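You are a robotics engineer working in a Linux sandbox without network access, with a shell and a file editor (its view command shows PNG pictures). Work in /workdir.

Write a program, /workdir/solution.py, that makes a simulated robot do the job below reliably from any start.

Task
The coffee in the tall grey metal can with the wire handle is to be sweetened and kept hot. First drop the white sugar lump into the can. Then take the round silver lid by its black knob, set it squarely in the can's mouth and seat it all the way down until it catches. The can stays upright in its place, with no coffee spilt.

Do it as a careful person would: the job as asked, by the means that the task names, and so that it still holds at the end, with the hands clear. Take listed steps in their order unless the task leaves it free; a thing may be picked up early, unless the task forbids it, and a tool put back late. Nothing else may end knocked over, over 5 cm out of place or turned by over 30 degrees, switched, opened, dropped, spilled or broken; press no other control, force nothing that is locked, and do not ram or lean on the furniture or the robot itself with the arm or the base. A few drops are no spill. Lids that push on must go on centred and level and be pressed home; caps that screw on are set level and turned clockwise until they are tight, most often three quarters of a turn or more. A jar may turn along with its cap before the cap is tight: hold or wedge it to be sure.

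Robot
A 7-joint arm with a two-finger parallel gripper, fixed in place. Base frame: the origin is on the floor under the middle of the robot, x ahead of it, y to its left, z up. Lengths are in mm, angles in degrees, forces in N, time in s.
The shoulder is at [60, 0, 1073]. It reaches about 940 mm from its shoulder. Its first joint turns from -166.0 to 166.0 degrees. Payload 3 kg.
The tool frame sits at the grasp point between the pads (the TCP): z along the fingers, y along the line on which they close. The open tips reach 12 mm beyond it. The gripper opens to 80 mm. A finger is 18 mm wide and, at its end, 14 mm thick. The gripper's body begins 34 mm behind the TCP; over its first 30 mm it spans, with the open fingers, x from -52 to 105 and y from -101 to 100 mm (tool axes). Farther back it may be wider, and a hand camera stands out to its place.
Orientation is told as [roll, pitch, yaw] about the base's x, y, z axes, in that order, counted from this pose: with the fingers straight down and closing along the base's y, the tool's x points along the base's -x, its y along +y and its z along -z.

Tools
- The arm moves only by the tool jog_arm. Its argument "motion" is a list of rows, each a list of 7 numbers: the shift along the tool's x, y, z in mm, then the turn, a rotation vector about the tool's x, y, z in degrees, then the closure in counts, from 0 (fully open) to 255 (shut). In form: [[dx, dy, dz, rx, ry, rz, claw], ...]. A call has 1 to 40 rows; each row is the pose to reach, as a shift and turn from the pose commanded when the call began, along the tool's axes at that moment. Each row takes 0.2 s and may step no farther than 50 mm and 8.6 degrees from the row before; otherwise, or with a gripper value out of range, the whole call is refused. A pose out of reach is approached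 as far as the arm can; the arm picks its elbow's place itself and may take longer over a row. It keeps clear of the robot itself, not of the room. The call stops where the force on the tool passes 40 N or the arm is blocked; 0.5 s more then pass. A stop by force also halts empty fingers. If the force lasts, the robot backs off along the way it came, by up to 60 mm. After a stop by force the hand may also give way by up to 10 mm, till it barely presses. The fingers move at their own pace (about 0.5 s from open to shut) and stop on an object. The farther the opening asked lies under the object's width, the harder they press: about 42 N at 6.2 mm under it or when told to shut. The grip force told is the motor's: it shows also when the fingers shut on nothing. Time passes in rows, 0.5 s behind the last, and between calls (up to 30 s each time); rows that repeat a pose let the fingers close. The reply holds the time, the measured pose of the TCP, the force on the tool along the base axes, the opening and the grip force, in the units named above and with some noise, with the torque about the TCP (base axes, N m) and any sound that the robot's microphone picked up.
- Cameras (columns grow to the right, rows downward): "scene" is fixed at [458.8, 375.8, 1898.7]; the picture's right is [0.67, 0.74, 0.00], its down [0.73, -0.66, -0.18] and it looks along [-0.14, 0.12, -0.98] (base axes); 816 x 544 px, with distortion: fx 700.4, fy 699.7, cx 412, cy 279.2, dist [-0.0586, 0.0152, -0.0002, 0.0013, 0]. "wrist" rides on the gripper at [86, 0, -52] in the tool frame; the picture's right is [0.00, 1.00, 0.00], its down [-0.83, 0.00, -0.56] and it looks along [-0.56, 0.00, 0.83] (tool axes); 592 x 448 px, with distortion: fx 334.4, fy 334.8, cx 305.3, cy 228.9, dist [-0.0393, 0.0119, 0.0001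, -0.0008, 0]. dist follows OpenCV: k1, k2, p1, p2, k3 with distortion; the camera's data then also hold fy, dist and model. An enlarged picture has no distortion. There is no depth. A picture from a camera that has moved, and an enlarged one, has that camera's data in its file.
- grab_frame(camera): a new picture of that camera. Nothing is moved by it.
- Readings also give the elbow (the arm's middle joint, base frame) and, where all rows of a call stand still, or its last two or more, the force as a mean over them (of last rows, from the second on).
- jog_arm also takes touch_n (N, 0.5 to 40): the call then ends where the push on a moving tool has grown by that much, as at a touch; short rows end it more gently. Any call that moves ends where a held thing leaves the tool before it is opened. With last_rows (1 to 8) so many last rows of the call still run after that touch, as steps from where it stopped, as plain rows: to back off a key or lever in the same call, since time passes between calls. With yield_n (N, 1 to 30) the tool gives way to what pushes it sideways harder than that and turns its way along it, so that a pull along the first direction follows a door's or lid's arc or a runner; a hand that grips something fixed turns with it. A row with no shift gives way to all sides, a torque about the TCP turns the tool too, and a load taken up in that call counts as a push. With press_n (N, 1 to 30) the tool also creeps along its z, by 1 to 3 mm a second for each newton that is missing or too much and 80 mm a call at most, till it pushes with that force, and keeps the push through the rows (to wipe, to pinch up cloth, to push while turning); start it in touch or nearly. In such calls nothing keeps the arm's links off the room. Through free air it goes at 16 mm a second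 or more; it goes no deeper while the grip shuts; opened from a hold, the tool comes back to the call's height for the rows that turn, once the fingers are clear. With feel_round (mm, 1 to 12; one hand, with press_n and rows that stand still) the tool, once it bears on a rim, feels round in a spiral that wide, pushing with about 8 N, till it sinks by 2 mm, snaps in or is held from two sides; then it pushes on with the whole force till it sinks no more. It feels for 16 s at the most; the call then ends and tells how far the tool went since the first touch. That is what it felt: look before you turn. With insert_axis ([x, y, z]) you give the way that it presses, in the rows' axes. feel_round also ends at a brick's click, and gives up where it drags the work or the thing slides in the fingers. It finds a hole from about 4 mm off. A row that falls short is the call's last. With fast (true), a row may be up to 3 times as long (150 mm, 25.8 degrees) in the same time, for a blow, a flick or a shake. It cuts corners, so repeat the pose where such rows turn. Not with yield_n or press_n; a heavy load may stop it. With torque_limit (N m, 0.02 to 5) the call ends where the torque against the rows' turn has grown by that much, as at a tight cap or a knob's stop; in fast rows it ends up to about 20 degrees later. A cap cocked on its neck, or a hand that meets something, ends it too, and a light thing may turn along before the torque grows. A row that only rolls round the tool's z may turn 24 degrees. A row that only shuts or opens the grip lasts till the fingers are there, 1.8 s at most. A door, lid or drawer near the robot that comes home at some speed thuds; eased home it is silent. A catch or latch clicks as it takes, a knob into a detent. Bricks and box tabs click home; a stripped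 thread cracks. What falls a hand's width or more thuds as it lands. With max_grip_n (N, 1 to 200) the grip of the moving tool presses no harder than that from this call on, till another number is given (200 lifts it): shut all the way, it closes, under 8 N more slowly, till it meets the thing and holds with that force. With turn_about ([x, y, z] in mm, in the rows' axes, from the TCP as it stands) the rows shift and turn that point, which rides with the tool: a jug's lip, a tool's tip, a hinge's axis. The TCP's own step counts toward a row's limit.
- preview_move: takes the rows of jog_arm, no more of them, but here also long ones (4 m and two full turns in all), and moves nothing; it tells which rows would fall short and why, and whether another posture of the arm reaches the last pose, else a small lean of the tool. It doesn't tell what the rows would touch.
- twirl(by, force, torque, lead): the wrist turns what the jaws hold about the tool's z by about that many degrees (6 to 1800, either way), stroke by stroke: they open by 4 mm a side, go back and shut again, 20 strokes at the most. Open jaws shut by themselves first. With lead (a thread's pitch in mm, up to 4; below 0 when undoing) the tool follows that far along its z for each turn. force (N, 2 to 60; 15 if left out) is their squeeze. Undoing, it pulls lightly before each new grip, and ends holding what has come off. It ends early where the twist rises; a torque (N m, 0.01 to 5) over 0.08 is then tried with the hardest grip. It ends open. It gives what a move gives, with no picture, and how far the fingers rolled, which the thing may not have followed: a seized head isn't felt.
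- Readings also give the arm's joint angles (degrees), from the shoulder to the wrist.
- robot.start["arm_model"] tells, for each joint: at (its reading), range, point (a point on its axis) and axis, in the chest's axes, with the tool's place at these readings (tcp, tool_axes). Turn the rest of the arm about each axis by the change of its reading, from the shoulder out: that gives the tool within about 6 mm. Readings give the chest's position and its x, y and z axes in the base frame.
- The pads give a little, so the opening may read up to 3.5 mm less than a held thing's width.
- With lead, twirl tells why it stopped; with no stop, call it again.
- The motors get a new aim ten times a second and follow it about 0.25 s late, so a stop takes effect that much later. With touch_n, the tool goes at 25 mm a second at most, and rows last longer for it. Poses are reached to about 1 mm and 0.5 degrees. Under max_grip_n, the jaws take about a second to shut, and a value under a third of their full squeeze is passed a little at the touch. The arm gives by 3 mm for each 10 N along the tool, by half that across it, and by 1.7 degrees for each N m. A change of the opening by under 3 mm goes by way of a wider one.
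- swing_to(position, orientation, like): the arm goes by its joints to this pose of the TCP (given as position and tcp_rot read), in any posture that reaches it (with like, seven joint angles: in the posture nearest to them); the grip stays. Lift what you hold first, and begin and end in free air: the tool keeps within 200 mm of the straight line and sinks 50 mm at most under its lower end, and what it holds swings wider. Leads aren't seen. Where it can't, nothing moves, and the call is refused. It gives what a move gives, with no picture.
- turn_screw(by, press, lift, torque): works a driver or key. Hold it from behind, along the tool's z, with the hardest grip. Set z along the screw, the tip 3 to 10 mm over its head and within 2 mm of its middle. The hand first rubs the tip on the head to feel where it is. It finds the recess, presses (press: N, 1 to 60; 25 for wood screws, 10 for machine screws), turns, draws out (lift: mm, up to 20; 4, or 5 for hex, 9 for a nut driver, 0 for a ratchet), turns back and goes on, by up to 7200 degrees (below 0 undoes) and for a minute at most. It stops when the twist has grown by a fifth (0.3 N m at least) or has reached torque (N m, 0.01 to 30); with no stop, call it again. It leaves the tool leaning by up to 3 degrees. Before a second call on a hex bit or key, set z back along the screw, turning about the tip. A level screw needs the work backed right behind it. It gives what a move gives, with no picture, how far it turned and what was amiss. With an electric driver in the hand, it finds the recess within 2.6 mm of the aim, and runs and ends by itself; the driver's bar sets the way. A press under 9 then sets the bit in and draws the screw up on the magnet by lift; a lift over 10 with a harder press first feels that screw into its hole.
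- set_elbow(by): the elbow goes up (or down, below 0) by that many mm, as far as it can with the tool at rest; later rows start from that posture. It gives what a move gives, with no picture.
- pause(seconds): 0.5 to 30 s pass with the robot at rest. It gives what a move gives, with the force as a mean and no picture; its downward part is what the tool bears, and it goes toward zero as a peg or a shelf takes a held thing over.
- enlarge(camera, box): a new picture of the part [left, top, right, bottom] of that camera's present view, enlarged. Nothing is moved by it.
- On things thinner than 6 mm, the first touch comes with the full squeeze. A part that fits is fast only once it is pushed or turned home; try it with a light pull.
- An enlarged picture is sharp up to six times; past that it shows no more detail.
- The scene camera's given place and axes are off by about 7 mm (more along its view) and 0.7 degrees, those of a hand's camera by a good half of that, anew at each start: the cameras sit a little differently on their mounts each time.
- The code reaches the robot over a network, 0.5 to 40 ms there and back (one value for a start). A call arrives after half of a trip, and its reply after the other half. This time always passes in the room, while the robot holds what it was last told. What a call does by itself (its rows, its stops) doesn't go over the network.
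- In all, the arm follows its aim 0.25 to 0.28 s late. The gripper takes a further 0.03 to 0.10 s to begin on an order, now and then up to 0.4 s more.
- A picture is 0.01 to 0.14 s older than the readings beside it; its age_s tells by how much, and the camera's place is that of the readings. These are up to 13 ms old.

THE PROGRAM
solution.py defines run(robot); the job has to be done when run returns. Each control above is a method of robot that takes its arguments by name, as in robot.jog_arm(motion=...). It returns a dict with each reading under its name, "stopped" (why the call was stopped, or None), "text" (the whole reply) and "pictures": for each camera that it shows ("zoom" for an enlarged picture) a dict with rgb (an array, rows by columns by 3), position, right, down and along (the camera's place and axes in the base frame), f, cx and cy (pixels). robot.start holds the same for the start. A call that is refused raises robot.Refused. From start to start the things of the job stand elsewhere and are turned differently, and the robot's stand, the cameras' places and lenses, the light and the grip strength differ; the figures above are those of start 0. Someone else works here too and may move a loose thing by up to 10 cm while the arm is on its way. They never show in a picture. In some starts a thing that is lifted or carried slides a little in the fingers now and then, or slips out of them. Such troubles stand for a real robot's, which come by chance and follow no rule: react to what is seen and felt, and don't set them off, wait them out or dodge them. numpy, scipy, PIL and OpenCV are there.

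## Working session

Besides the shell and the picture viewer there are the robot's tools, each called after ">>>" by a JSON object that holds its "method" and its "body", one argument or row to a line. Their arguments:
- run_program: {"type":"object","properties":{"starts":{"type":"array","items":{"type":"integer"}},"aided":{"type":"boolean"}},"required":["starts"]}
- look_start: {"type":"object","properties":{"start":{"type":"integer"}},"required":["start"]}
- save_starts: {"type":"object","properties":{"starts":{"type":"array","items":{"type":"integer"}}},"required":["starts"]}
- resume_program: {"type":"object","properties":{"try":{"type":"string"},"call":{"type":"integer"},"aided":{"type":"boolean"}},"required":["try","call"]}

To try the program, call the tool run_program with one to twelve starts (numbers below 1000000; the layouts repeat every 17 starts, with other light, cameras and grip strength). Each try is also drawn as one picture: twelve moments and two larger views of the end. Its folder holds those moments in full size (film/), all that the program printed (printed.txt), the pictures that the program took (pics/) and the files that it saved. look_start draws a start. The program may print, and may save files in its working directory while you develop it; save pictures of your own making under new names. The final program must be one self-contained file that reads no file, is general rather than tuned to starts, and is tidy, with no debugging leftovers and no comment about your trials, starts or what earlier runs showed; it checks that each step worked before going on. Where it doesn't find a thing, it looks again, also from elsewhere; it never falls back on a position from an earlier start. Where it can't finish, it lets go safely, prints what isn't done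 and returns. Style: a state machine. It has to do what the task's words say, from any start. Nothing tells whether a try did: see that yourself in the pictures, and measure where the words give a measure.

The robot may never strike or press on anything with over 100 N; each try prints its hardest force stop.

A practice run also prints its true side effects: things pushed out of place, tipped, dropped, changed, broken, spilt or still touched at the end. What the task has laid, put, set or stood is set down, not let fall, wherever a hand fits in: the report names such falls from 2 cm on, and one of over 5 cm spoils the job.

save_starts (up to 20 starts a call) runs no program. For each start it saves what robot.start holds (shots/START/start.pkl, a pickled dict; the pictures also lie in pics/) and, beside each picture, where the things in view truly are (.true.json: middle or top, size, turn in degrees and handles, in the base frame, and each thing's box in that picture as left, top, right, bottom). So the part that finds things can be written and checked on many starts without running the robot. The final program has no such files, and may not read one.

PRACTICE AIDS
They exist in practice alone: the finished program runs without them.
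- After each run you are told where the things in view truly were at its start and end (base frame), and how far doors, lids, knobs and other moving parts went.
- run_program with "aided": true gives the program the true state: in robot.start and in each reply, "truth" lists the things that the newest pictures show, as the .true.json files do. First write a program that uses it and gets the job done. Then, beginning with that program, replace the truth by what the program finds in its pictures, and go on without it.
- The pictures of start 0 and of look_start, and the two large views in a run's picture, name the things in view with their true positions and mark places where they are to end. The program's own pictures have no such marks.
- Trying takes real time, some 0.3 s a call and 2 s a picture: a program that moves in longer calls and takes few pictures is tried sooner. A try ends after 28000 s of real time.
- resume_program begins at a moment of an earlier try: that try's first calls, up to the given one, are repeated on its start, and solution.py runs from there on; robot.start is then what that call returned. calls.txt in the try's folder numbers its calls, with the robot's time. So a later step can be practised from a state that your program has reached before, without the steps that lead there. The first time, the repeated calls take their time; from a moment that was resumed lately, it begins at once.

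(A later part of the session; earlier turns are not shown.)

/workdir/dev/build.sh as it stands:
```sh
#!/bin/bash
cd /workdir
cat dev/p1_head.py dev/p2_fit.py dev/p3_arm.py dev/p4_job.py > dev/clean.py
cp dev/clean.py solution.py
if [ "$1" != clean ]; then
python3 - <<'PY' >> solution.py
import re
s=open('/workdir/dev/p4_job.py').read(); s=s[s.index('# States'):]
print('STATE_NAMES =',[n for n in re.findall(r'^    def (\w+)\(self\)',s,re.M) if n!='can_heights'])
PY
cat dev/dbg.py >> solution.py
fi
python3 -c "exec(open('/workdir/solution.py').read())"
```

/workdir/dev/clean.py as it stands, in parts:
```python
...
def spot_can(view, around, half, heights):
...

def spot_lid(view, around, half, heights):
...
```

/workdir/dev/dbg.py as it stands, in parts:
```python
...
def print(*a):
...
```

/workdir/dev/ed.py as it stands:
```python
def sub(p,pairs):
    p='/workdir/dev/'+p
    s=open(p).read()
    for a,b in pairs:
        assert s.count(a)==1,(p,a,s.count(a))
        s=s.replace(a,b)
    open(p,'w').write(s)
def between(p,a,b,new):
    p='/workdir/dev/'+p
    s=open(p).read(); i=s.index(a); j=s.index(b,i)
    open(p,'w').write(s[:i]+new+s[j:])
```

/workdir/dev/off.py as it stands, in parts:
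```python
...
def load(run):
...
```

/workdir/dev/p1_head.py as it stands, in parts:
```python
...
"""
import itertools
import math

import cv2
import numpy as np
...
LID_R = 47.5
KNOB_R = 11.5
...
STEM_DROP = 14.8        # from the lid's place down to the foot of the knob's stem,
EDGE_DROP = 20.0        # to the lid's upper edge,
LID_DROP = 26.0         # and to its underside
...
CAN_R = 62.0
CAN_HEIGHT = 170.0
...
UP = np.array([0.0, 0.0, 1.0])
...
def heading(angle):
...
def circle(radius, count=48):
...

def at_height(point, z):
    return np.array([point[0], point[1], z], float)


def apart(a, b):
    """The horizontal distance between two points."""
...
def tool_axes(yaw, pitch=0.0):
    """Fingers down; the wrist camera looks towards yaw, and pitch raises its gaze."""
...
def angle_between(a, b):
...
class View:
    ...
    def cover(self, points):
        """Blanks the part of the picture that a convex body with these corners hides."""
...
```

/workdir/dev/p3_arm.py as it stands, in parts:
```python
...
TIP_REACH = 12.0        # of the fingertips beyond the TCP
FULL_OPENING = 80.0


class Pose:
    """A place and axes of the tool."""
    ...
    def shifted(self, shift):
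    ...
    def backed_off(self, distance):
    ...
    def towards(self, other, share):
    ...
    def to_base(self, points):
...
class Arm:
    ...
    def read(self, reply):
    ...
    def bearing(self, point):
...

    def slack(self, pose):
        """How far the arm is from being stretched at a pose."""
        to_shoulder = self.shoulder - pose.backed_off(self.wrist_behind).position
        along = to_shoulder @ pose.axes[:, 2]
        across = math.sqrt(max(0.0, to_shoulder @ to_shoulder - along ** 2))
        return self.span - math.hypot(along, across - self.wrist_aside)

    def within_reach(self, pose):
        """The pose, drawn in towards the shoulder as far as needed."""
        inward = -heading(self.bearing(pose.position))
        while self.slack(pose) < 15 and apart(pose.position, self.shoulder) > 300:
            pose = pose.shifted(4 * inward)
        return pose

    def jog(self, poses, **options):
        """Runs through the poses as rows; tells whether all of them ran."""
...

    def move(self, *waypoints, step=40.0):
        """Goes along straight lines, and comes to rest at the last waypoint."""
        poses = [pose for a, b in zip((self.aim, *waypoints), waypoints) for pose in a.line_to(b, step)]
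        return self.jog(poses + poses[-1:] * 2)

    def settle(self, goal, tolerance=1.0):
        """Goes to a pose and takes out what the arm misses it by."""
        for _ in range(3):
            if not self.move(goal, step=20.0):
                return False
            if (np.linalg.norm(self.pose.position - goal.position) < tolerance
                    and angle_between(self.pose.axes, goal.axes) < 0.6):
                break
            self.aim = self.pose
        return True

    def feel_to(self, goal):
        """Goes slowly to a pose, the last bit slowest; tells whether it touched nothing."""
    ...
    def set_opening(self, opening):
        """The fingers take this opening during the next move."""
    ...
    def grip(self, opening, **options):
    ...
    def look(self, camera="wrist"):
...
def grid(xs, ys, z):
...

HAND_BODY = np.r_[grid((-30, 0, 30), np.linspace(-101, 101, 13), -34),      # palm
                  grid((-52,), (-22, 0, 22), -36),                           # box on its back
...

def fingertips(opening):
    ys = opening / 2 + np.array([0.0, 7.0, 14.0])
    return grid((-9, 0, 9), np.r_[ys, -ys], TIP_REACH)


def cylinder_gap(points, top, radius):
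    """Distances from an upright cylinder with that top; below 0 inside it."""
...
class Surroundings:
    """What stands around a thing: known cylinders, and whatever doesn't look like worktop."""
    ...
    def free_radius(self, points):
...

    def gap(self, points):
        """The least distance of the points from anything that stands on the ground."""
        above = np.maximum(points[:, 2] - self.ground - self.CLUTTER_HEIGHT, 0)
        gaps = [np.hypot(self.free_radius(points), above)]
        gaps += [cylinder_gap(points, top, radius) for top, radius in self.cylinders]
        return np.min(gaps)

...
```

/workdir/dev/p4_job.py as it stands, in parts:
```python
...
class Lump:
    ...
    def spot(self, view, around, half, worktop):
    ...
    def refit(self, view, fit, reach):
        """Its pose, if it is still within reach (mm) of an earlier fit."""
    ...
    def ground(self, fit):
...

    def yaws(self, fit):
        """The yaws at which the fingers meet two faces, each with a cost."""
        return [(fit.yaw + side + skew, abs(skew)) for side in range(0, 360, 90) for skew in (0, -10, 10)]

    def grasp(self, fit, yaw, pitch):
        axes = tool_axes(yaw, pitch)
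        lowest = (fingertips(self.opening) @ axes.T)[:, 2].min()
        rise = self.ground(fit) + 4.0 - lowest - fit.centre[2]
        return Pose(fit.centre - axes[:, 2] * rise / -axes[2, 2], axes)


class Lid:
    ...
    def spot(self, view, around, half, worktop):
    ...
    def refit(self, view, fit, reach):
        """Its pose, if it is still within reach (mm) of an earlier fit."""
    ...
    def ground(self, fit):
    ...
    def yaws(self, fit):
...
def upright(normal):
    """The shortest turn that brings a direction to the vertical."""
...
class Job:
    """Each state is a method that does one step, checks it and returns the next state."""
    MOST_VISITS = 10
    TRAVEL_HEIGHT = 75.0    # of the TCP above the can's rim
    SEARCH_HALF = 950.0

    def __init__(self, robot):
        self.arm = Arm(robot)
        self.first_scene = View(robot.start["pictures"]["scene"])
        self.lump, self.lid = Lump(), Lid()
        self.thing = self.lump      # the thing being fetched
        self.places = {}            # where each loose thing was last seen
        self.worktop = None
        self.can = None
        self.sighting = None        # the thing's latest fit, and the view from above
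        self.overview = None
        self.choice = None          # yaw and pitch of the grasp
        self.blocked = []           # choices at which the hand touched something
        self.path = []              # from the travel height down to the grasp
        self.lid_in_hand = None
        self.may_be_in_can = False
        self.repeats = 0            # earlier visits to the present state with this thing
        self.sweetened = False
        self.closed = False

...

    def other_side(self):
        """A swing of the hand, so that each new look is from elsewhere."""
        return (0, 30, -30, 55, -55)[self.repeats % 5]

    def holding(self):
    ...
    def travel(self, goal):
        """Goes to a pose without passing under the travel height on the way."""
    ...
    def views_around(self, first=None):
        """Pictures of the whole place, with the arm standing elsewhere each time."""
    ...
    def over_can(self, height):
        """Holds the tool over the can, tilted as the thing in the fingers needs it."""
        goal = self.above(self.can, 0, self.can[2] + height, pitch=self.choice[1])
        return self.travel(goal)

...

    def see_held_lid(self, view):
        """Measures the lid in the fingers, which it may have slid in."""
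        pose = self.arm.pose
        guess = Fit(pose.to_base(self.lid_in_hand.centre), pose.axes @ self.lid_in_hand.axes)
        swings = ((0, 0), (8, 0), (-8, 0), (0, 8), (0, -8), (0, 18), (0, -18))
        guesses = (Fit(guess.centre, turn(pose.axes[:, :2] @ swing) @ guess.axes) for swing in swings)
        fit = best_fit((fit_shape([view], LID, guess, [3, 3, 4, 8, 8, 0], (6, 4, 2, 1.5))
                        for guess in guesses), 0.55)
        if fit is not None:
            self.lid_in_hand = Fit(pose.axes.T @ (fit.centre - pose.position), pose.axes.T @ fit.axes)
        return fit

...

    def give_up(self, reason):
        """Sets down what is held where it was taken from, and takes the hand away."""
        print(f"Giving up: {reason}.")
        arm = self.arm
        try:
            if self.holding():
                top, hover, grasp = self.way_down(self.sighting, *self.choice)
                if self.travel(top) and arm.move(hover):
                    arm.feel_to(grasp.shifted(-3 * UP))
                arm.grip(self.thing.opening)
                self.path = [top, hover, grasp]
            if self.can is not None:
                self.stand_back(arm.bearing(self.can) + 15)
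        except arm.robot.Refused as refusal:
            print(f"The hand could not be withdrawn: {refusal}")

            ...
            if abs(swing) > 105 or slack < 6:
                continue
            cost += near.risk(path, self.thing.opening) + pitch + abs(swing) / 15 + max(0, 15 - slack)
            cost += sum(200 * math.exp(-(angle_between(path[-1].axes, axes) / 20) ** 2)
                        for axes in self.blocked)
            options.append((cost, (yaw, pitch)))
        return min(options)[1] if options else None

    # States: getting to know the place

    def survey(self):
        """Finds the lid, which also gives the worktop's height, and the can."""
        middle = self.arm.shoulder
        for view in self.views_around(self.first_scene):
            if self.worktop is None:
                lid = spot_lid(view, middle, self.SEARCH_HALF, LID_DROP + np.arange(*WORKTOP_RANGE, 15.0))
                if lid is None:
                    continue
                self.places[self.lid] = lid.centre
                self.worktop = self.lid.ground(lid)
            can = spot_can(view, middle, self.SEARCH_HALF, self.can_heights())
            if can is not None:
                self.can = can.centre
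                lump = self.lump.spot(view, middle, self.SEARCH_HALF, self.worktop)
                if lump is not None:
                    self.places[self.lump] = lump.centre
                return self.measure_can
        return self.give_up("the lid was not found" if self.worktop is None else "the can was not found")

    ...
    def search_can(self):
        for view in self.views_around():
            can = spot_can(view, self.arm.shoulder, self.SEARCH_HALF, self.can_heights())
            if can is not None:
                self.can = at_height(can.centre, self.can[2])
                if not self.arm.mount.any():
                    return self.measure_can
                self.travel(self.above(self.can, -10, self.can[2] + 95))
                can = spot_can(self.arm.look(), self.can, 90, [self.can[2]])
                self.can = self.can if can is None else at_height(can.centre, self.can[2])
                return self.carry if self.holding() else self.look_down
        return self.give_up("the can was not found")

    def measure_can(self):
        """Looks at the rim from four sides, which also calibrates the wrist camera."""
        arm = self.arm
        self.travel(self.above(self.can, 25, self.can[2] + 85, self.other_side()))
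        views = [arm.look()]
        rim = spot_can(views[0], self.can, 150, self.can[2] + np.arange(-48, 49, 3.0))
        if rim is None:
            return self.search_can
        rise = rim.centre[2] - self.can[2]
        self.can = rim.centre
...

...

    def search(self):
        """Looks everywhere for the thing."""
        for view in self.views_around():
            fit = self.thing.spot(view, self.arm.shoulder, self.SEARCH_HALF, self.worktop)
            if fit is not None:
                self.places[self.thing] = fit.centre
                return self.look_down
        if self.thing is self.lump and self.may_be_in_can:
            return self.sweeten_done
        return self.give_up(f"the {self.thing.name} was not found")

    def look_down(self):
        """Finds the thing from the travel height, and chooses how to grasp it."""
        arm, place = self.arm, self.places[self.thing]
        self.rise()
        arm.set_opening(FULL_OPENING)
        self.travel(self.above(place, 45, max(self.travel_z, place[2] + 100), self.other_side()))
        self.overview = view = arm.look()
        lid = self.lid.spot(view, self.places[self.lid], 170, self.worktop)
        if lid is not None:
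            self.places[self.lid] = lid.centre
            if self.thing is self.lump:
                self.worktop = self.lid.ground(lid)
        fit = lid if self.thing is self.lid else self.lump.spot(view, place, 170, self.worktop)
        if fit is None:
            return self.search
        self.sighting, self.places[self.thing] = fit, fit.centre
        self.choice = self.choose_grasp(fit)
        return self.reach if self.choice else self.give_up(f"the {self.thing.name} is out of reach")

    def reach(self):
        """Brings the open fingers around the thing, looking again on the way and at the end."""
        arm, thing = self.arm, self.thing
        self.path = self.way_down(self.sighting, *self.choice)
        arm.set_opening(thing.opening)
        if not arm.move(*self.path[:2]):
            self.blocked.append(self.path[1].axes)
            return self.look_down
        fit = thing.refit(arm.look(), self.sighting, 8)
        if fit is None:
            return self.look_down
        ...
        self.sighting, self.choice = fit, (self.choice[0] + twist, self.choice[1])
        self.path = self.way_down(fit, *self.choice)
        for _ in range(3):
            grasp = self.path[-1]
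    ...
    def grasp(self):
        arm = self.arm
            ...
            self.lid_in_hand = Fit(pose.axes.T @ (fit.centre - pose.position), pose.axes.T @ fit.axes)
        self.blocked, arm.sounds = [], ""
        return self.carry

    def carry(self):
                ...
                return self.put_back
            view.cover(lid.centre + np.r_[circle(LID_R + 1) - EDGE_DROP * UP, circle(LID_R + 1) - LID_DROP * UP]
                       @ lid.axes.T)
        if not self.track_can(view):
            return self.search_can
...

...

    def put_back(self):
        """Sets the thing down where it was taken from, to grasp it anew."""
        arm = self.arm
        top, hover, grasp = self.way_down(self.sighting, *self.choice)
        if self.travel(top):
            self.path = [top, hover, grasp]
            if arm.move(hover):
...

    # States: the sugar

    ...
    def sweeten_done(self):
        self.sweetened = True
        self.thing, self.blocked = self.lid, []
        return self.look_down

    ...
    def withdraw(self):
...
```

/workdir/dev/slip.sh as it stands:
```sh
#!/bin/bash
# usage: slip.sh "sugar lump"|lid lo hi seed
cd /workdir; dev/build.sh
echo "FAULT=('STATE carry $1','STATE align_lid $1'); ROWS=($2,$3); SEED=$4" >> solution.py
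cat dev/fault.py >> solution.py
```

```bash
cd /workdir && cp -r dev dev_bak_021 && python3 - <<'E'
import sys; sys.path.insert(0,'dev')
from ed import *
sub('p1_head.py',[
("import itertools\nimport math\n","import itertools\nimport math\nfrom collections import namedtuple\n"),
("def at_height(point, z):","""def drum(top, radius, height):
    \"\"\"Points on both edges of an upright cylinder.\"\"\"
    return top + np.r_[circle(radius), circle(radius) - height * UP]


def at_height(point, z):"""),
])
sub('p3_arm.py',[
('''    def slack(self, pose):
        """How far the arm is from being stretched at a pose."""
        to_shoulder = self.shoulder - pose.backed_off(self.wrist_behind).position
        along = to_shoulder @ pose.axes[:, 2]
        across = math.sqrt(max(0.0, to_shoulder @ to_shoulder - along ** 2))
        return self.span - math.hypot(along, across - self.wrist_aside)
''','''    def wrist(self, pose):
        """Where the forearm ends at a pose."""
        behind = pose.backed_off(self.wrist_behind).position
        inward = self.shoulder - behind
        inward -= (inward @ pose.axes[:, 2]) * pose.axes[:, 2]
        return behind + self.wrist_aside * inward / np.linalg.norm(inward)

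    def slack(self, pose):
        """How far the arm is from being stretched at a pose."""
        return self.span - np.linalg.norm(self.wrist(pose) - self.shoulder)
'''),
('''    def move(self, *waypoints, step=40.0):''','''    def move(self, *waypoints, step=40.0, **options):'''),
('''        return self.jog(poses + poses[-1:] * 2)''','''        return self.jog(poses + poses[-1:] * 2, **options)'''),
("while self.slack(pose) < 15 and apart(pose.position, self.shoulder) > 300:","while self.slack(pose) < 15 and apart(pose.position, self.shoulder) > NEAREST:"),
("FULL_OPENING = 80.0\n","FULL_OPENING = 80.0\nNEAREST = 300.0         # to the shoulder that the hand works,\nFARTHEST = 920.0        # and farthest\n"),
])
between('p3_arm.py','HAND_BODY = np.r_','def fingertips','''Choice = namedtuple("Choice", "yaw pitch shift")    # shift: of the pads along their width

HAND_BODY = np.r_[grid((-30, 0, 30), np.linspace(-101, 101, 13), -34),      # palm
                  grid((-52,), (-22, 0, 22), -36),                           # box on its back
                  grid((55, 80, 105), (-24, 0, 24), -38),                    # camera
                  grid((-30, 30), (-101, 101), -95),
                  drum(-130 * UP, 50, 100)[::4]]                             # flange
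WRIST_R = 60.0


''')
between('p3_arm.py','    def gap(self, points):','@@@' ,'') if False else None
s=open('dev/p3_arm.py').read()
i=s.index('    def gap(self, points):')
s=s[:i]+'''    def known_gap(self, points):
        return min(cylinder_gap(points, top, radius).min() for top, radius in self.cylinders)

    def gap(self, points):
        """The least distance of the points from anything that stands on the ground."""
        above = np.maximum(points[:, 2] - self.ground - self.CLUTTER_HEIGHT, 0)
        return min(np.hypot(self.free_radius(points), above).min(), self.known_gap(points))

    def risk(self, arm, path, opening):
        """A cost for how closely a path to a grasp passes things; infinite if it hits one."""
        poses = [a.towards(b, share) for a, b in zip(path, path[1:])
                 for share in (0.25, 0.5, 0.75, 1)]
        body = np.concatenate([pose.to_base(HAND_BODY) for pose in poses])
        tips = np.concatenate([pose.to_base(fingertips(opening)) for pose in poses])
        wrist_gap = self.known_gap(np.array([arm.wrist(pose) for pose in poses])) - WRIST_R
        if min(self.known_gap(body), wrist_gap) < 3:
            return math.inf
        body_gap = min(self.gap(body), body[:, 2].min() - self.ground, wrist_gap)
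        overhang = np.mean(self.free_radius(path[-1].to_base(HAND_BODY)) < 5)
        return max(0, 16 - body_gap) ** 2 / 4 + max(0, 10 - self.gap(tips)) ** 2 + 10 * overhang
'''
open('dev/p3_arm.py','w').write(s)

sub('p4_job.py',[
('''    def yaws(self, fit):
        """The yaws at which the fingers meet two faces, each with a cost."""
        return [(fit.yaw + side + skew, abs(skew)) for side in range(0, 360, 90) for skew in (0, -10, 10)]

    def grasp(self, fit, yaw, pitch):
        axes = tool_axes(yaw, pitch)
        lowest = (fingertips(self.opening) @ axes.T)[:, 2].min()
        rise = self.ground(fit) + 4.0 - lowest - fit.centre[2]
        return Pose(fit.centre - axes[:, 2] * rise / -axes[2, 2], axes)
''','''    def holds(self, fit):
        """Ways to hold it as (yaw, shift, cost); squarely on two faces is best."""
        return [(fit.yaw + side + skew, shift, 0.8 * abs(skew) + 2 * abs(shift))
                for side in range(0, 360, 90) for skew in range(-36, 48, 12) for shift in (0, -5, 5)]

    def grasp(self, fit, choice):
        axes = tool_axes(choice.yaw, choice.pitch)
        lowest = (fingertips(self.opening) @ axes.T)[:, 2].min()
        rise = self.ground(fit) + 4.0 - lowest - fit.centre[2]
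        aside = choice.shift * heading(choice.yaw)
        return Pose(fit.centre + aside - axes[:, 2] * rise / -axes[2, 2], axes)
'''),
('''    def yaws(self, fit):
        return [(yaw, 0) for yaw in range(0, 360, 15)]

    def grasp(self, fit, yaw, pitch):
        normal = fit.axes[:, 2] if fit.tilt > 3 else UP
        return Pose(fit.centre - normal, upright(normal).T @ tool_axes(yaw, pitch))
''','''    def holds(self, fit):
        return [(yaw, 0, 0) for yaw in range(0, 360, 15)]

    def grasp(self, fit, choice):
        normal = fit.axes[:, 2] if fit.tilt > 3 else UP
        return Pose(fit.centre - normal, upright(normal).T @ tool_axes(choice.yaw, choice.pitch))
'''),
("        self.choice = None          # yaw and pitch of the grasp\n        self.blocked = []           # choices at which the hand touched something\n",
 "        self.choice = None          # how it is grasped\n        self.blocked = []           # axes at which the hand touched something\n        self.dead_ends = []         # places where a close look showed no such thing\n"),
("pitch=self.choice[1])","pitch=self.choice.pitch)"),
])
between('p4_job.py','    def give_up(self, reason):','    # States: getting to know','''    def spot(self, view, around, half):
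        """The pose of the thing being fetched, if the view shows it within the arm's range."""
        if self.thing is self.lump:
            view.cover(drum(self.can, CAN_R, CAN_HEIGHT))
        for _ in range(4):
            fit = self.thing.spot(view, around, half, self.worktop)
            if fit is None or NEAREST < apart(fit.centre, self.arm.shoulder) < FARTHEST:
                return fit
            view.cover(drum(fit.centre + 12 * UP, 15, 24))
        return None

    def way_down(self, fit, choice):
        """The poses at the travel height, just over the thing, and at the grasp."""
        grasp = self.thing.grasp(fit, choice)
        hover = grasp.backed_off(self.thing.hover)
        top = Pose(at_height(hover.position, max(self.travel_z, hover.position[2])), grasp.axes)
        distance = apart(top.position, self.can)
        if hover.position[2] < self.can[2] and distance < self.CLEAR_OF_CAN:
            top = top.shifted((self.CLEAR_OF_CAN / distance - 1) * at_height(top.position - self.can, 0))
        return [self.arm.within_reach(top), hover, grasp]

    def go_down(self):
        """Follows the path to just over the thing, feeling its way if that is by the can."""
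        top, hover, _ = self.path
        options = {"touch_n": 4.0} if apart(hover.position, self.can) < self.CLEAR_OF_CAN else {}
        return self.arm.move(top) and self.arm.move(hover, **options)

    def choose_grasp(self, fit):
        """The grasp that is in reach and keeps the hand clearest; None if there is none."""
        arm, thing = self.arm, self.thing
        cylinders = [(self.can, CAN_R + 2), (self.can - CAN_HEIGHT * UP, CAN_R + 28)]
        if thing is self.lump:
            lid = self.places[self.lid]
            cylinders += [(lid - STEM_DROP * UP, LID_R), (lid + 6 * UP, KNOB_R)]
        near = Surroundings(self.overview, fit.centre, thing.radius, thing.ground(fit), cylinders)
        options = []
        for (yaw, shift, cost), pitch in itertools.product(thing.holds(fit), (0, 6, 12, 18, 25)):
            swing = abs((yaw - arm.bearing(fit.centre) + 180) % 360 - 180)
            if swing <= 120:
                options.append((cost + pitch + swing / 15, Choice(yaw, pitch, shift)))
        least, best = math.inf, None
        for cost, choice in sorted(options):
            if cost >= least:
                break
            path = self.way_down(fit, choice)
            slack = min(arm.slack(pose) for pose in path)
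            cost += near.risk(arm, path, thing.opening) + max(0, 15 - slack)
            cost += sum(200 * math.exp(-(angle_between(path[-1].axes, axes) / 20) ** 2)
                        for axes in self.blocked)
            if slack > 6 and cost < least:
                least, best = cost, choice
        return best

    def set_down(self):
        """Sets the held thing down where it was taken from, and lets it go."""
        if self.rise():
            self.path = self.way_down(self.sighting, self.choice)
            if self.go_down():
                self.arm.feel_to(self.path[-1].shifted(-3 * UP))
        self.arm.grip(self.thing.opening)

    def give_up(self, reason):
        """Sets down what is held, and takes the hand away."""
        print(f"Giving up: {reason}.")
        try:
            if self.holding():
                self.set_down()
            if self.can is not None:
                self.withdraw()
        except self.arm.robot.Refused as refusal:
            print(f"The hand could not be withdrawn: {refusal}")

''')
between('p4_job.py','    def search(self):','        for _ in range(3):\n            grasp = self.path[-1]','''    def search(self):
        """Looks everywhere for the thing, except where it has proved not to be."""
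        if len(self.dead_ends) < 5:
            for view in self.views_around():
                for place in self.dead_ends:
                    view.cover(drum(place + 12 * UP, 15, 24))
                fit = self.spot(view, self.arm.shoulder, FARTHEST)
                if fit is not None:
                    self.places[self.thing] = fit.centre
                    return self.look_down
        if self.may_be_in_can:
            print("The sugar lump fell at the can's mouth and lies nowhere else: it is in the can.")
            return self.sweeten_done
        return self.give_up(f"the {self.thing.name} was not found")

    def look_down(self):
        """Finds the thing from the travel height, and chooses how to grasp it."""
        arm, place = self.arm, self.places[self.thing]
        self.rise()
        arm.set_opening(FULL_OPENING)
        for swing in self.swings()[:2]:
            self.travel(self.above(place, 45, max(self.travel_z, place[2] + 100), swing))
            self.overview = arm.look()
            if self.thing is self.lump:
                self.track_worktop(self.overview)
            fit = self.spot(self.overview, place, 170)
            if fit is not None:
                self.sighting, self.places[self.thing] = fit, fit.centre
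                self.choice = self.choose_grasp(fit)
                if self.choice is None:
                    return self.give_up(f"the hand cannot get at the {self.thing.name}")
                return self.reach
        self.dead_ends.append(place)
        return self.search

    def reach(self):
        """Brings the open fingers around the thing, looking again on the way and at the end."""
        arm, thing = self.arm, self.thing
        self.path = self.way_down(self.sighting, self.choice)
        arm.set_opening(thing.opening)
        if not self.go_down():
            self.blocked.append(self.path[1].axes)
            return self.look_down
        fit = thing.refit(arm.look(), self.sighting, 8)
        if fit is None:
            return self.look_down
        if thing is self.lump:
            twist = (fit.yaw - self.sighting.yaw + 45) % 90 - 45
            self.choice = self.choice._replace(yaw=self.choice.yaw + np.clip(twist, -5, 5))
        self.sighting = fit
        self.path = self.way_down(fit, self.choice)
''')
between('p4_job.py','    def put_back(self):','    # States: the sugar','''    def put_back(self):
        """Sets the thing down, to grasp it anew."""
        self.set_down()
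        return self.look_down

''')
sub('p4_job.py',[
("            self.path = self.way_down(fit, *self.choice)\n","            self.path = self.way_down(fit, self.choice)\n"),
('''    def other_side(self):
        """A swing of the hand, so that each new look is from elsewhere."""
        return (0, 30, -30, 55, -55)[self.repeats % 5]
''','''    def swings(self):
        """Swings of the hand, in such an order that each new look is from elsewhere."""
        return np.roll([0, 40, -40, 55, -55], -self.repeats)
'''),
("self.can[2] + 85, self.other_side()))","self.can[2] + 85, self.swings()[0]))"),
("    SEARCH_HALF = 950.0\n","    CLEAR_OF_CAN = 190.0    # from its axis, the hand passes it in any pose\n"),
("spot_lid(view, middle, self.SEARCH_HALF,","spot_lid(view, middle, FARTHEST,"),
("spot_can(view, middle, self.SEARCH_HALF,","spot_can(view, middle, FARTHEST,"),
("spot_can(view, self.arm.shoulder, self.SEARCH_HALF,","spot_can(view, self.arm.shoulder, FARTHEST,"),
("lump = self.lump.spot(view, middle, self.SEARCH_HALF, self.worktop)","lump = self.spot(view, middle, FARTHEST)"),
("    def see_held_lid(self, view):",'''    def track_worktop(self, view):
        """Updates the worktop's height from the lid that lies on it, if that shows well."""
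        lid = self.lid.spot(view, self.places[self.lid], 170, self.worktop)
        if lid is not None and lid.support > 0.85:
            self.places[self.lid] = lid.centre
            self.worktop = self.lid.ground(lid)

    def see_held_lid(self, view):'''),
("        self.blocked, arm.sounds = [], \"\"\n","        self.blocked, self.dead_ends, self.may_be_in_can = [], [], False\n        arm.sounds = \"\"\n"),
("        self.thing, self.blocked = self.lid, []\n","        self.thing = self.lid\n        self.blocked, self.dead_ends, self.may_be_in_can = [], [], False\n"),
('''            view.cover(lid.centre + np.r_[circle(LID_R + 1) - EDGE_DROP * UP, circle(LID_R + 1) - LID_DROP * UP]
                       @ lid.axes.T)
''','''            disc = drum(-EDGE_DROP * UP, LID_R + 1, LID_DROP - EDGE_DROP)
            view.cover(lid.centre + disc @ lid.axes.T)
'''),
("    MOST_VISITS = 10\n","    MOST_VISITS = 12\n"),
])
E
dev/build.sh; grep -n "other_side\|SEARCH_HALF\|choice\[" dev/p4_job.py; cat dev/t_scene.py
```

```text
exec(open('/workdir/dev/off.py').read())
import json,time
bad=0
for s in range(int(sys.argv[1]),int(sys.argv[2])):
    st=pickle.load(open(f'/workdir/shots/{s}/start.pkl','rb')); T={t['name']:t for t in json.load(open(f'/workdir/shots/{s}/pics/000_scene.true.json'))['things']}
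    v=View(st['pictures']['scene']); mid=np.array([60,0,1073.]); t0=time.time()
    lid=spot_lid(v,mid,950,LID_DROP+np.arange(*WORKTOP_RANGE,15.)); w=lid.centre[2]-LID_DROP
    can=spot_can(v,mid,950,w+CAN_HEIGHT+np.arange(-10,140,15.)); lump=Lump().spot(v,mid,950,w)
    e1=can and can.centre-np.array(T['milk can']['centre'])-[0,0,85]; e2=lump and 'sugar lump' in T and lump.centre-T['sugar lump']['centre']
    ok=can and lump and np.linalg.norm(e1)<50 and np.linalg.norm(e2[:2])<45
    if not ok or can.support<0.7 or lump.support<0.9: print(s,'ok' if ok else 'BAD',round(w),e1,can and round(can.support,2),e2,lump and round(lump.support,2),round(time.time()-t0,1))
print('done',round(time.time()-t0,1))
```

```bash
cd /workdir && python3 - <<'E'
import json,numpy as np
for s in range(17):
    T={t['name']:t for t in json.load(open(f'/workdir/shots/{s}/pics/000_scene.true.json'))['things']}
    c=np.array(T['milk can']['centre']); l=np.array(T['milk can lid']['centre']); u=np.array(T['sugar lump']['centre'])
    ky=(l-c)[:2]; ky/=np.linalg.norm(ky); kx=np.array([ky[1],-ky[0]])
    sh=np.array([60,0])
    print(s,[round(np.linalg.norm(p[:2]-sh)) for p in (c,l,u)],'lump k',round((u-c)[:2]@kx),round((u-c)[:2]@ky),'shoulder k',round((sh-c[:2])@kx),round((sh-c[:2])@ky))
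E
tail -3 runs/020_start4/solution.py | head -1; grep -n "^FAULT" runs/020_start4/solution.py
```

```text
    finally:
1214:FAULT=('STATE carry sugar lump','STATE align_lid sugar lump'); ROWS=(-3,0); SEED=1Traceback (most recent call last):
  File "<stdin>", line 4, in <module>
KeyError: 'milk can lid'
```

```bash
cd /workdir && python3 - <<'E'
import json,numpy as np
for s in range(17):
    T={}
    for cam in ('scene','wrist'):
        T.update({t['name']:t for t in json.load(open(f'/workdir/shots/{s}/pics/000_{cam}.true.json'))['things']})
    if 'milk can lid' not in T: print(s,list(T)); continue
    c=np.array(T['milk can']['centre'],float); l=np.array(T['milk can lid']['centre'],float); u=np.array(T['sugar lump']['centre'],float)
    ky=(l-c)[:2]; ky/=np.linalg.norm(ky); kx=np.array([ky[1],-ky[0]])
    sh=np.array([60,0])
    print(s,[round(np.linalg.norm(p[:2]-sh)) for p in (c,l,u)],'lump k',round((u-c)[:2]@kx),round((u-c)[:2]@ky),'shoulder k',round((sh-c[:2])@kx),round((sh-c[:2])@ky))
E
```

```text
0 ['sugar lump', 'milk can', 'milk can bail']
1 ['sugar lump', 'milk can', 'milk can bail']
2 ['sugar lump', 'milk can', 'milk can bail']
3 ['sugar lump', 'milk can']
4 ['sugar lump', 'milk can']
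5 ['sugar lump', 'milk can']
6 ['sugar lump', 'milk can']
7 ['sugar lump', 'milk can']
8 ['sugar lump', 'milk can', 'milk can bail']
9 ['sugar lump', 'milk can', 'milk can bail']
10 ['sugar lump', 'milk can', 'milk can bail']
11 ['sugar lump', 'milk can']
12 ['sugar lump', 'milk can', 'milk can bail']
13 ['sugar lump', 'milk can', 'milk can bail']
14 ['sugar lump', 'milk can', 'milk can bail', 'medium ring knob', 'large ring knob']
15 ['sugar lump', 'milk can']
16 ['sugar lump', 'milk can']
```

```bash
cd /workdir && python3 - <<'E'
import json,numpy as np
for s in range(17):
    T={}
    for cam in ('scene','wrist'):
        T.update({t['name']:t for t in json.load(open(f'/workdir/shots/{s}/pics/000_{cam}.true.json'))['things']})
    c=np.array(T['milk can']['centre'],float); u=np.array(T['sugar lump']['centre'],float)
    a=np.radians(T['milk can']['yaw']+180); kx=np.array([np.cos(a),np.sin(a)]); ky=np.array([-kx[1],kx[0]])
    l=c[:2]+240*ky
    sh=np.array([60,0])
    print(s,[round(np.linalg.norm(p[:2]-sh)) for p in (c,l,u)],'lump k',round((u-c)[:2]@kx),round((u-c)[:2]@ky),'shoulder k',round((sh-c[:2])@kx),round((sh-c[:2])@ky))
E
dev/slip.sh "sugar lump" -3 0 1
```

```text
0 [690, 742, 609] lump k -152 251 shoulder k -689 -35
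1 [645, 717, 542] lump k -141 129 shoulder k -640 -84
2 [645, 717, 679] lump k -85 307 shoulder k -639 -85
3 [690, 742, 604] lump k -138 211 shoulder k -689 -35
4 [639, 677, 746] lump k 88 180 shoulder k -639 16
5 [690, 742, 566] lump k -152 144 shoulder k -689 -35
6 [690, 726, 812] lump k 74 291 shoulder k -690 16
7 [641, 696, 620] lump k -121 305 shoulder k -640 -35
8 [641, 696, 782] lump k 71 293 shoulder k -640 -35
9 [622, 664, 542] lump k -139 254 shoulder k -622 8
10 [590, 631, 652] lump k 49 146 shoulder k -590 16
11 [639, 677, 559] lump k -97 152 shoulder k -639 16
12 [591, 650, 626] lump k -85 337 shoulder k -590 -34
13 [645, 717, 747] lump k -13 321 shoulder k -640 -84
14 [690, 726, 657] lump k -93 290 shoulder k -690 16
15 [645, 717, 578] lump k -124 177 shoulder k -640 -84
16 [690, 742, 628] lump k -91 155 shoulder k -689 -35
```

>>> {"method": "run_program", "body": {
  "starts": [2,4,9,12,0,3],
  "aided": true
}}

```text
start 2: the program ran to its end; ended at 189 s after 76 calls; force stops 0; side effects: none; picture: runs/021_start2/film.png
truly, at the start (base frame, mm): sugar lump middle [175.0, 669.0, 857.0], turned 148.0 degrees; milk can middle [452.0, 512.0, 997.0], turned -135.0 degrees; milk can bail middle [519.0, 445.0, 1048.0], turned to -100.0 degrees (shut -100.0, open 0.0)
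truly, at the end (base frame, mm): milk can middle [452.0, 512.0, 997.0], turned -135.0 degrees; milk can lid middle [452.0, 512.0, 1098.0], turned -158.0 degrees; milk can bail middle [519.0, 445.0, 1048.0], turned to -100.0 degrees (shut -100.0, open 0.0); medium ring knob middle [448.0, 335.0, 876.0], turned to 0.0 degrees (shut 0.0, open 170.0)
truly, parts that move: milk can bail turns from -100 (shut) to 0 (open) degrees: -100 at the start, -100 to -100 on the way, -100 at the end; medium ring knob turns from 0 (shut) to 170 (open) degrees: 0 at the start, 0 to 0 on the way, 0 at the end; large ring knob turns from 0 (shut) to 170 (open) degrees: 0 at the start, 0 to 0 on the way, 0 at the end; wok ring knob turns from 0 (shut) to 170 (open) degrees: 0 at the start, 0 to 0 on the way, 0 at the end; simmer ring knob turns from 0 (shut) to 170 (open) degrees: 0 at the start, 0 to 0 on the way, 0 at the end; lighter button slides from 0 (shut) to 4 (open) mm: -0 at the start, -0 to -0 on the way, -0 at the end; crockery cupboard right drawer slides from 0 (shut) to 359 (open) mm: 0 at the start, 0 to 0 on the way, 0 at the end; small ring knob turns from 0 (shut) to 170 (open) degrees: 0 at the start, 0 to 0 on the way, 0 at the end
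SLIP at [452.6, 511.7, 1156.4]   [([488.0, 493.0, 952.0], 96)]
The sugar lump slipped out of the fingers.
The sugar lump fell at the can's mouth and lies nowhere else: it is in the can.
Done: the sugar is in the coffee and the lid has caught.
survey measure_can look_down reach grasp carry lost look_down search look_down search sweeten_done look_down reach grasp carry align_lid press_lid release_lid withdraw

start 4: the program ran to its end; ended at 120 s after 68 calls; force stops 0; side effects: none; picture: runs/021_start4/film.png
truly, at the start (base frame, mm): sugar lump middle [458.0, 631.0, 857.0], turned 97.0 degrees; milk can middle [523.0, 441.0, 997.0], turned -135.0 degrees
truly, at the end (base frame, mm): milk can middle [523.0, 441.0, 997.0], turned -135.0 degrees; milk can lid middle [523.0, 441.0, 1098.0], turned -151.0 degrees; milk can bail middle [590.0, 374.0, 1048.0], turned to -100.0 degrees (shut -100.0, open 0.0); medium ring knob middle [519.0, 264.0, 876.0], turned to 0.0 degrees (shut 0.0, open 170.0)
truly, parts that move: milk can bail turns from -100 (shut) to 0 (open) degrees: -100 at the start, -100 to -100 on the way, -100 at the end; medium ring knob turns from 0 (shut) to 170 (open) degrees: 0 at the start, 0 to 0 on the way, 0 at the end; large ring knob turns from 0 (shut) to 170 (open) degrees: 0 at the start, 0 to 0 on the way, 0 at the end; wok ring knob turns from 0 (shut) to 170 (open) degrees: 0 at the start, 0 to 0 on the way, 0 at the end; simmer ring knob turns from 0 (shut) to 170 (open) degrees: 0 at the start, 0 to 0 on the way, 0 at the end; flask pump slides from 0 (shut) to 22 (open) mm: -0 at the start, -0 to -0 on the way, -0 at the end; lighter button slides from 0 (shut) to 4 (open) mm: -0 at the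 start, -0 to -0 on the way, -0 at the end; crockery cupboard right drawer slides from 0 (shut) to 359 (open) mm: 0 at the start, 0 to 0 on the way, 0 at the end
SLIP at [522.4, 441.6, 1158.2] thud  [([420.0, 552.0, 859.0], 90)]
The sugar lump slipped out of the fingers.
Done: the sugar is in the coffee and the lid has caught.
survey measure_can look_down reach grasp carry lost look_down reach grasp carry drop_lump sweeten_done look_down reach grasp carry align_lid press_lid release_lid withdraw

start 9: the program ran to its end; ended at 270 s after 97 calls; force stops 0; side effects: none; picture: runs/021_start9/film.png
truly, at the start (base frame, mm): sugar lump middle [543.0, 246.0, 857.0], turned -35.0 degrees; milk can middle [682.0, -8.0, 997.0], turned 180.0 degrees; milk can bail middle [682.0, -103.0, 1048.0], turned to -100.0 degrees (shut -100.0, open 0.0)
truly, at the end (base frame, mm): milk can middle [681.0, -7.0, 997.0], turned 180.0 degrees; milk can lid middle [681.0, -7.0, 1098.0], turned 149.0 degrees; milk can bail middle [681.0, -102.0, 1048.0], turned to -100.0 degrees (shut -100.0, open 0.0); medium ring knob middle [554.0, -130.0, 876.0], turned to 0.0 degrees (shut 0.0, open 170.0)
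truly, parts that move: milk can bail turns from -100 (shut) to 0 (open) degrees: -100 at the start, -100 to -100 on the way, -100 at the end; medium ring knob turns from 0 (shut) to 170 (open) degrees: 0 at the start, 0 to 0 on the way, 0 at the end; large ring knob turns from 0 (shut) to 170 (open) degrees: 0 at the start, 0 to 0 on the way, 0 at the end; wok ring knob turns from 0 (shut) to 170 (open) degrees: 0 at the start, 0 to 0 on the way, 0 at the end; lighter button slides from 0 (shut) to 4 (open) mm: -0 at the start, -0 to -0 on the way, -0 at the end; crockery cupboard right drawer slides from 0 (shut) to 359 (open) mm: 0 at the start, 0 to 0 on the way, 0 at the end; simmer ring knob turns from 0 (shut) to 170 (open) degrees: 0 at the start, 0 to 0 on the way, 0 at the end; small ring knob turns from 0 (shut) to 170 (open) degrees: 0 at the start, 0 to 0 on the way, 0 at the end
SLIP at [683.3, -5.1, 1160.5]   [([710.0, -37.0, 951.0], 98)]
The sugar lump slipped out of the fingers.
The sugar lump fell at the can's mouth and lies nowhere else: it is in the can.
Done: the sugar is in the coffee and the lid has caught.
survey measure_can look_down reach grasp carry lost look_down search look_down reach look_down search look_down reach look_down search look_down search sweeten_done look_down reach grasp carry align_lid press_lid release_lid withdraw

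start 12: the program ran to its end; ended at 44 s after 24 calls; force stops 0; side effects: none; picture: runs/021_start12/film.png
truly, at the start (base frame, mm): sugar lump middle [155.0, 619.0, 857.0], turned -58.0 degrees; milk can middle [453.0, 441.0, 997.0], turned -135.0 degrees; milk can bail middle [520.0, 374.0, 1048.0], turned to -100.0 degrees (shut -100.0, open 0.0)
truly, at the end (base frame, mm): sugar lump middle [386.0, 435.0, 875.0], turned 125.0 degrees; milk can middle [453.0, 441.0, 997.0], turned -135.0 degrees; milk can bail middle [520.0, 374.0, 1048.0], turned to -100.0 degrees (shut -100.0, open 0.0); medium ring knob middle [448.0, 264.0, 876.0], turned to 0.0 degrees (shut 0.0, open 170.0); milk can lid middle [283.0, 608.0, 866.0], turned -135.0 degrees
truly, parts that move: milk can bail turns from -100 (shut) to 0 (open) degrees: -100 at the start, -100 to -100 on the way, -100 at the end; medium ring knob turns from 0 (shut) to 170 (open) degrees: 0 at the start, 0 to 0 on the way, 0 at the end; large ring knob turns from 0 (shut) to 170 (open) degrees: 0 at the start, 0 to 0 on the way, 0 at the end; wok ring knob turns from 0 (shut) to 170 (open) degrees: 0 at the start, 0 to 0 on the way, 0 at the end; simmer ring knob turns from 0 (shut) to 170 (open) degrees: 0 at the start, 0 to 0 on the way, 0 at the end; lighter button slides from 0 (shut) to 4 (open) mm: -0 at the start, -0 to -0 on the way, -0 at the end; crockery cupboard right drawer slides from 0 (shut) to 359 (open) mm: 0 at the start, 0 to 0 on the way, 0 at the end
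SLIP at [422.9, 459.9, 1158.0] thud  [([386.0, 435.0, 875.0], 180)]
The sugar lump slipped out of the fingers.
Giving up: the hand cannot get at the sugar lump.
Not done: the sugar lump is not in the can.
Not done: the lid is not seated on the can.
survey measure_can look_down reach grasp carry lost look_down withdraw

start 0: the program ran to its end; ended at 129 s after 69 calls; force stops 0; side effects: none; picture: runs/021_start0/film.png
truly, at the start (base frame, mm): sugar lump middle [238.0, 582.0, 857.0], turned -140.0 degrees; milk can middle [523.0, 512.0, 997.0], turned -135.0 degrees; milk can bail middle [590.0, 445.0, 1048.0], turned to -100.0 degrees (shut -100.0, open 0.0)
truly, at the end (base frame, mm): milk can middle [523.0, 512.0, 997.0], turned -135.0 degrees; milk can lid middle [523.0, 512.0, 1098.0], turned -147.0 degrees; milk can bail middle [590.0, 445.0, 1048.0], turned to -100.0 degrees (shut -100.0, open 0.0); medium ring knob middle [519.0, 335.0, 876.0], turned to 0.0 degrees (shut 0.0, open 170.0)
truly, parts that move: milk can bail turns from -100 (shut) to 0 (open) degrees: -100 at the start, -100 to -100 on the way, -100 at the end; medium ring knob turns from 0 (shut) to 170 (open) degrees: 0 at the start, 0 to 0 on the way, 0 at the end; large ring knob turns from 0 (shut) to 170 (open) degrees: 0 at the start, 0 to 0 on the way, 0 at the end; wok ring knob turns from 0 (shut) to 170 (open) degrees: 0 at the start, 0 to 0 on the way, 0 at the end; lighter button slides from 0 (shut) to 4 (open) mm: -0 at the start, -0 to -0 on the way, -0 at the end; crockery cupboard right drawer slides from 0 (shut) to 359 (open) mm: 0 at the start, 0 to 0 on the way, 0 at the end; pot cupboard left door turns from 0 (shut)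 to 100 (open) degrees: 0 at the start, 0 to 0 on the way, 0 at the end; flask pump slides from 0 (shut) to 22 (open) mm: -0 at the start, -0 to -0 on the way, -0 at the end
SLIP at [522.4, 512.2, 1156.6] thud  [([365.0, 553.0, 857.0], 0)]
The sugar lump slipped out of the fingers.
Done: the sugar is in the coffee and the lid has caught.
survey measure_can look_down reach grasp carry lost look_down search look_down reach grasp carry drop_lump sweeten_done look_down reach grasp carry align_lid press_lid release_lid withdraw

start 3: the program ran to its end; ended at 50 s after 28 calls; force stops 0; side effects: none; picture: runs/021_start3/film.png
truly, at the start (base frame, mm): sugar lump middle [276.0, 564.0, 857.0], turned 84.0 degrees; milk can middle [523.0, 512.0, 997.0], turned -135.0 degrees
truly, at the end (base frame, mm): sugar lump middle [469.0, 549.0, 877.0], turned -16.0 degrees; milk can middle [523.0, 512.0, 997.0], turned -135.0 degrees; milk can bail middle [590.0, 445.0, 1048.0], turned to -100.0 degrees (shut -100.0, open 0.0); medium ring knob middle [519.0, 335.0, 876.0], turned to 0.0 degrees (shut 0.0, open 170.0)
truly, parts that move: milk can bail turns from -100 (shut) to 0 (open) degrees: -100 at the start, -100 to -100 on the way, -100 at the end; medium ring knob turns from 0 (shut) to 170 (open) degrees: 0 at the start, 0 to 0 on the way, 0 at the end; large ring knob turns from 0 (shut) to 170 (open) degrees: 0 at the start, 0 to 0 on the way, 0 at the end; wok ring knob turns from 0 (shut) to 170 (open) degrees: 0 at the start, 0 to 0 on the way, 0 at the end; simmer ring knob turns from 0 (shut) to 170 (open) degrees: 0 at the start, 0 to 0 on the way, 0 at the end; lighter button slides from 0 (shut) to 4 (open) mm: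 -0 at the start, -0 to -0 on the way, -0 at the end; crockery cupboard right drawer slides from 0 (shut) to 359 (open) mm: 0 at the start, 0 to 0 on the way, 0 at the end
SLIP at [488.1, 521.0, 1158.4] thud  [([469.0, 549.0, 877.0], 90)]
The sugar lump slipped out of the fingers.
Giving up: the hand cannot get at the sugar lump.
Not done: the sugar lump is not in the can.
Not done: the lid is not seated on the can.
survey measure_can look_down reach grasp carry lost look_down withdraw
```

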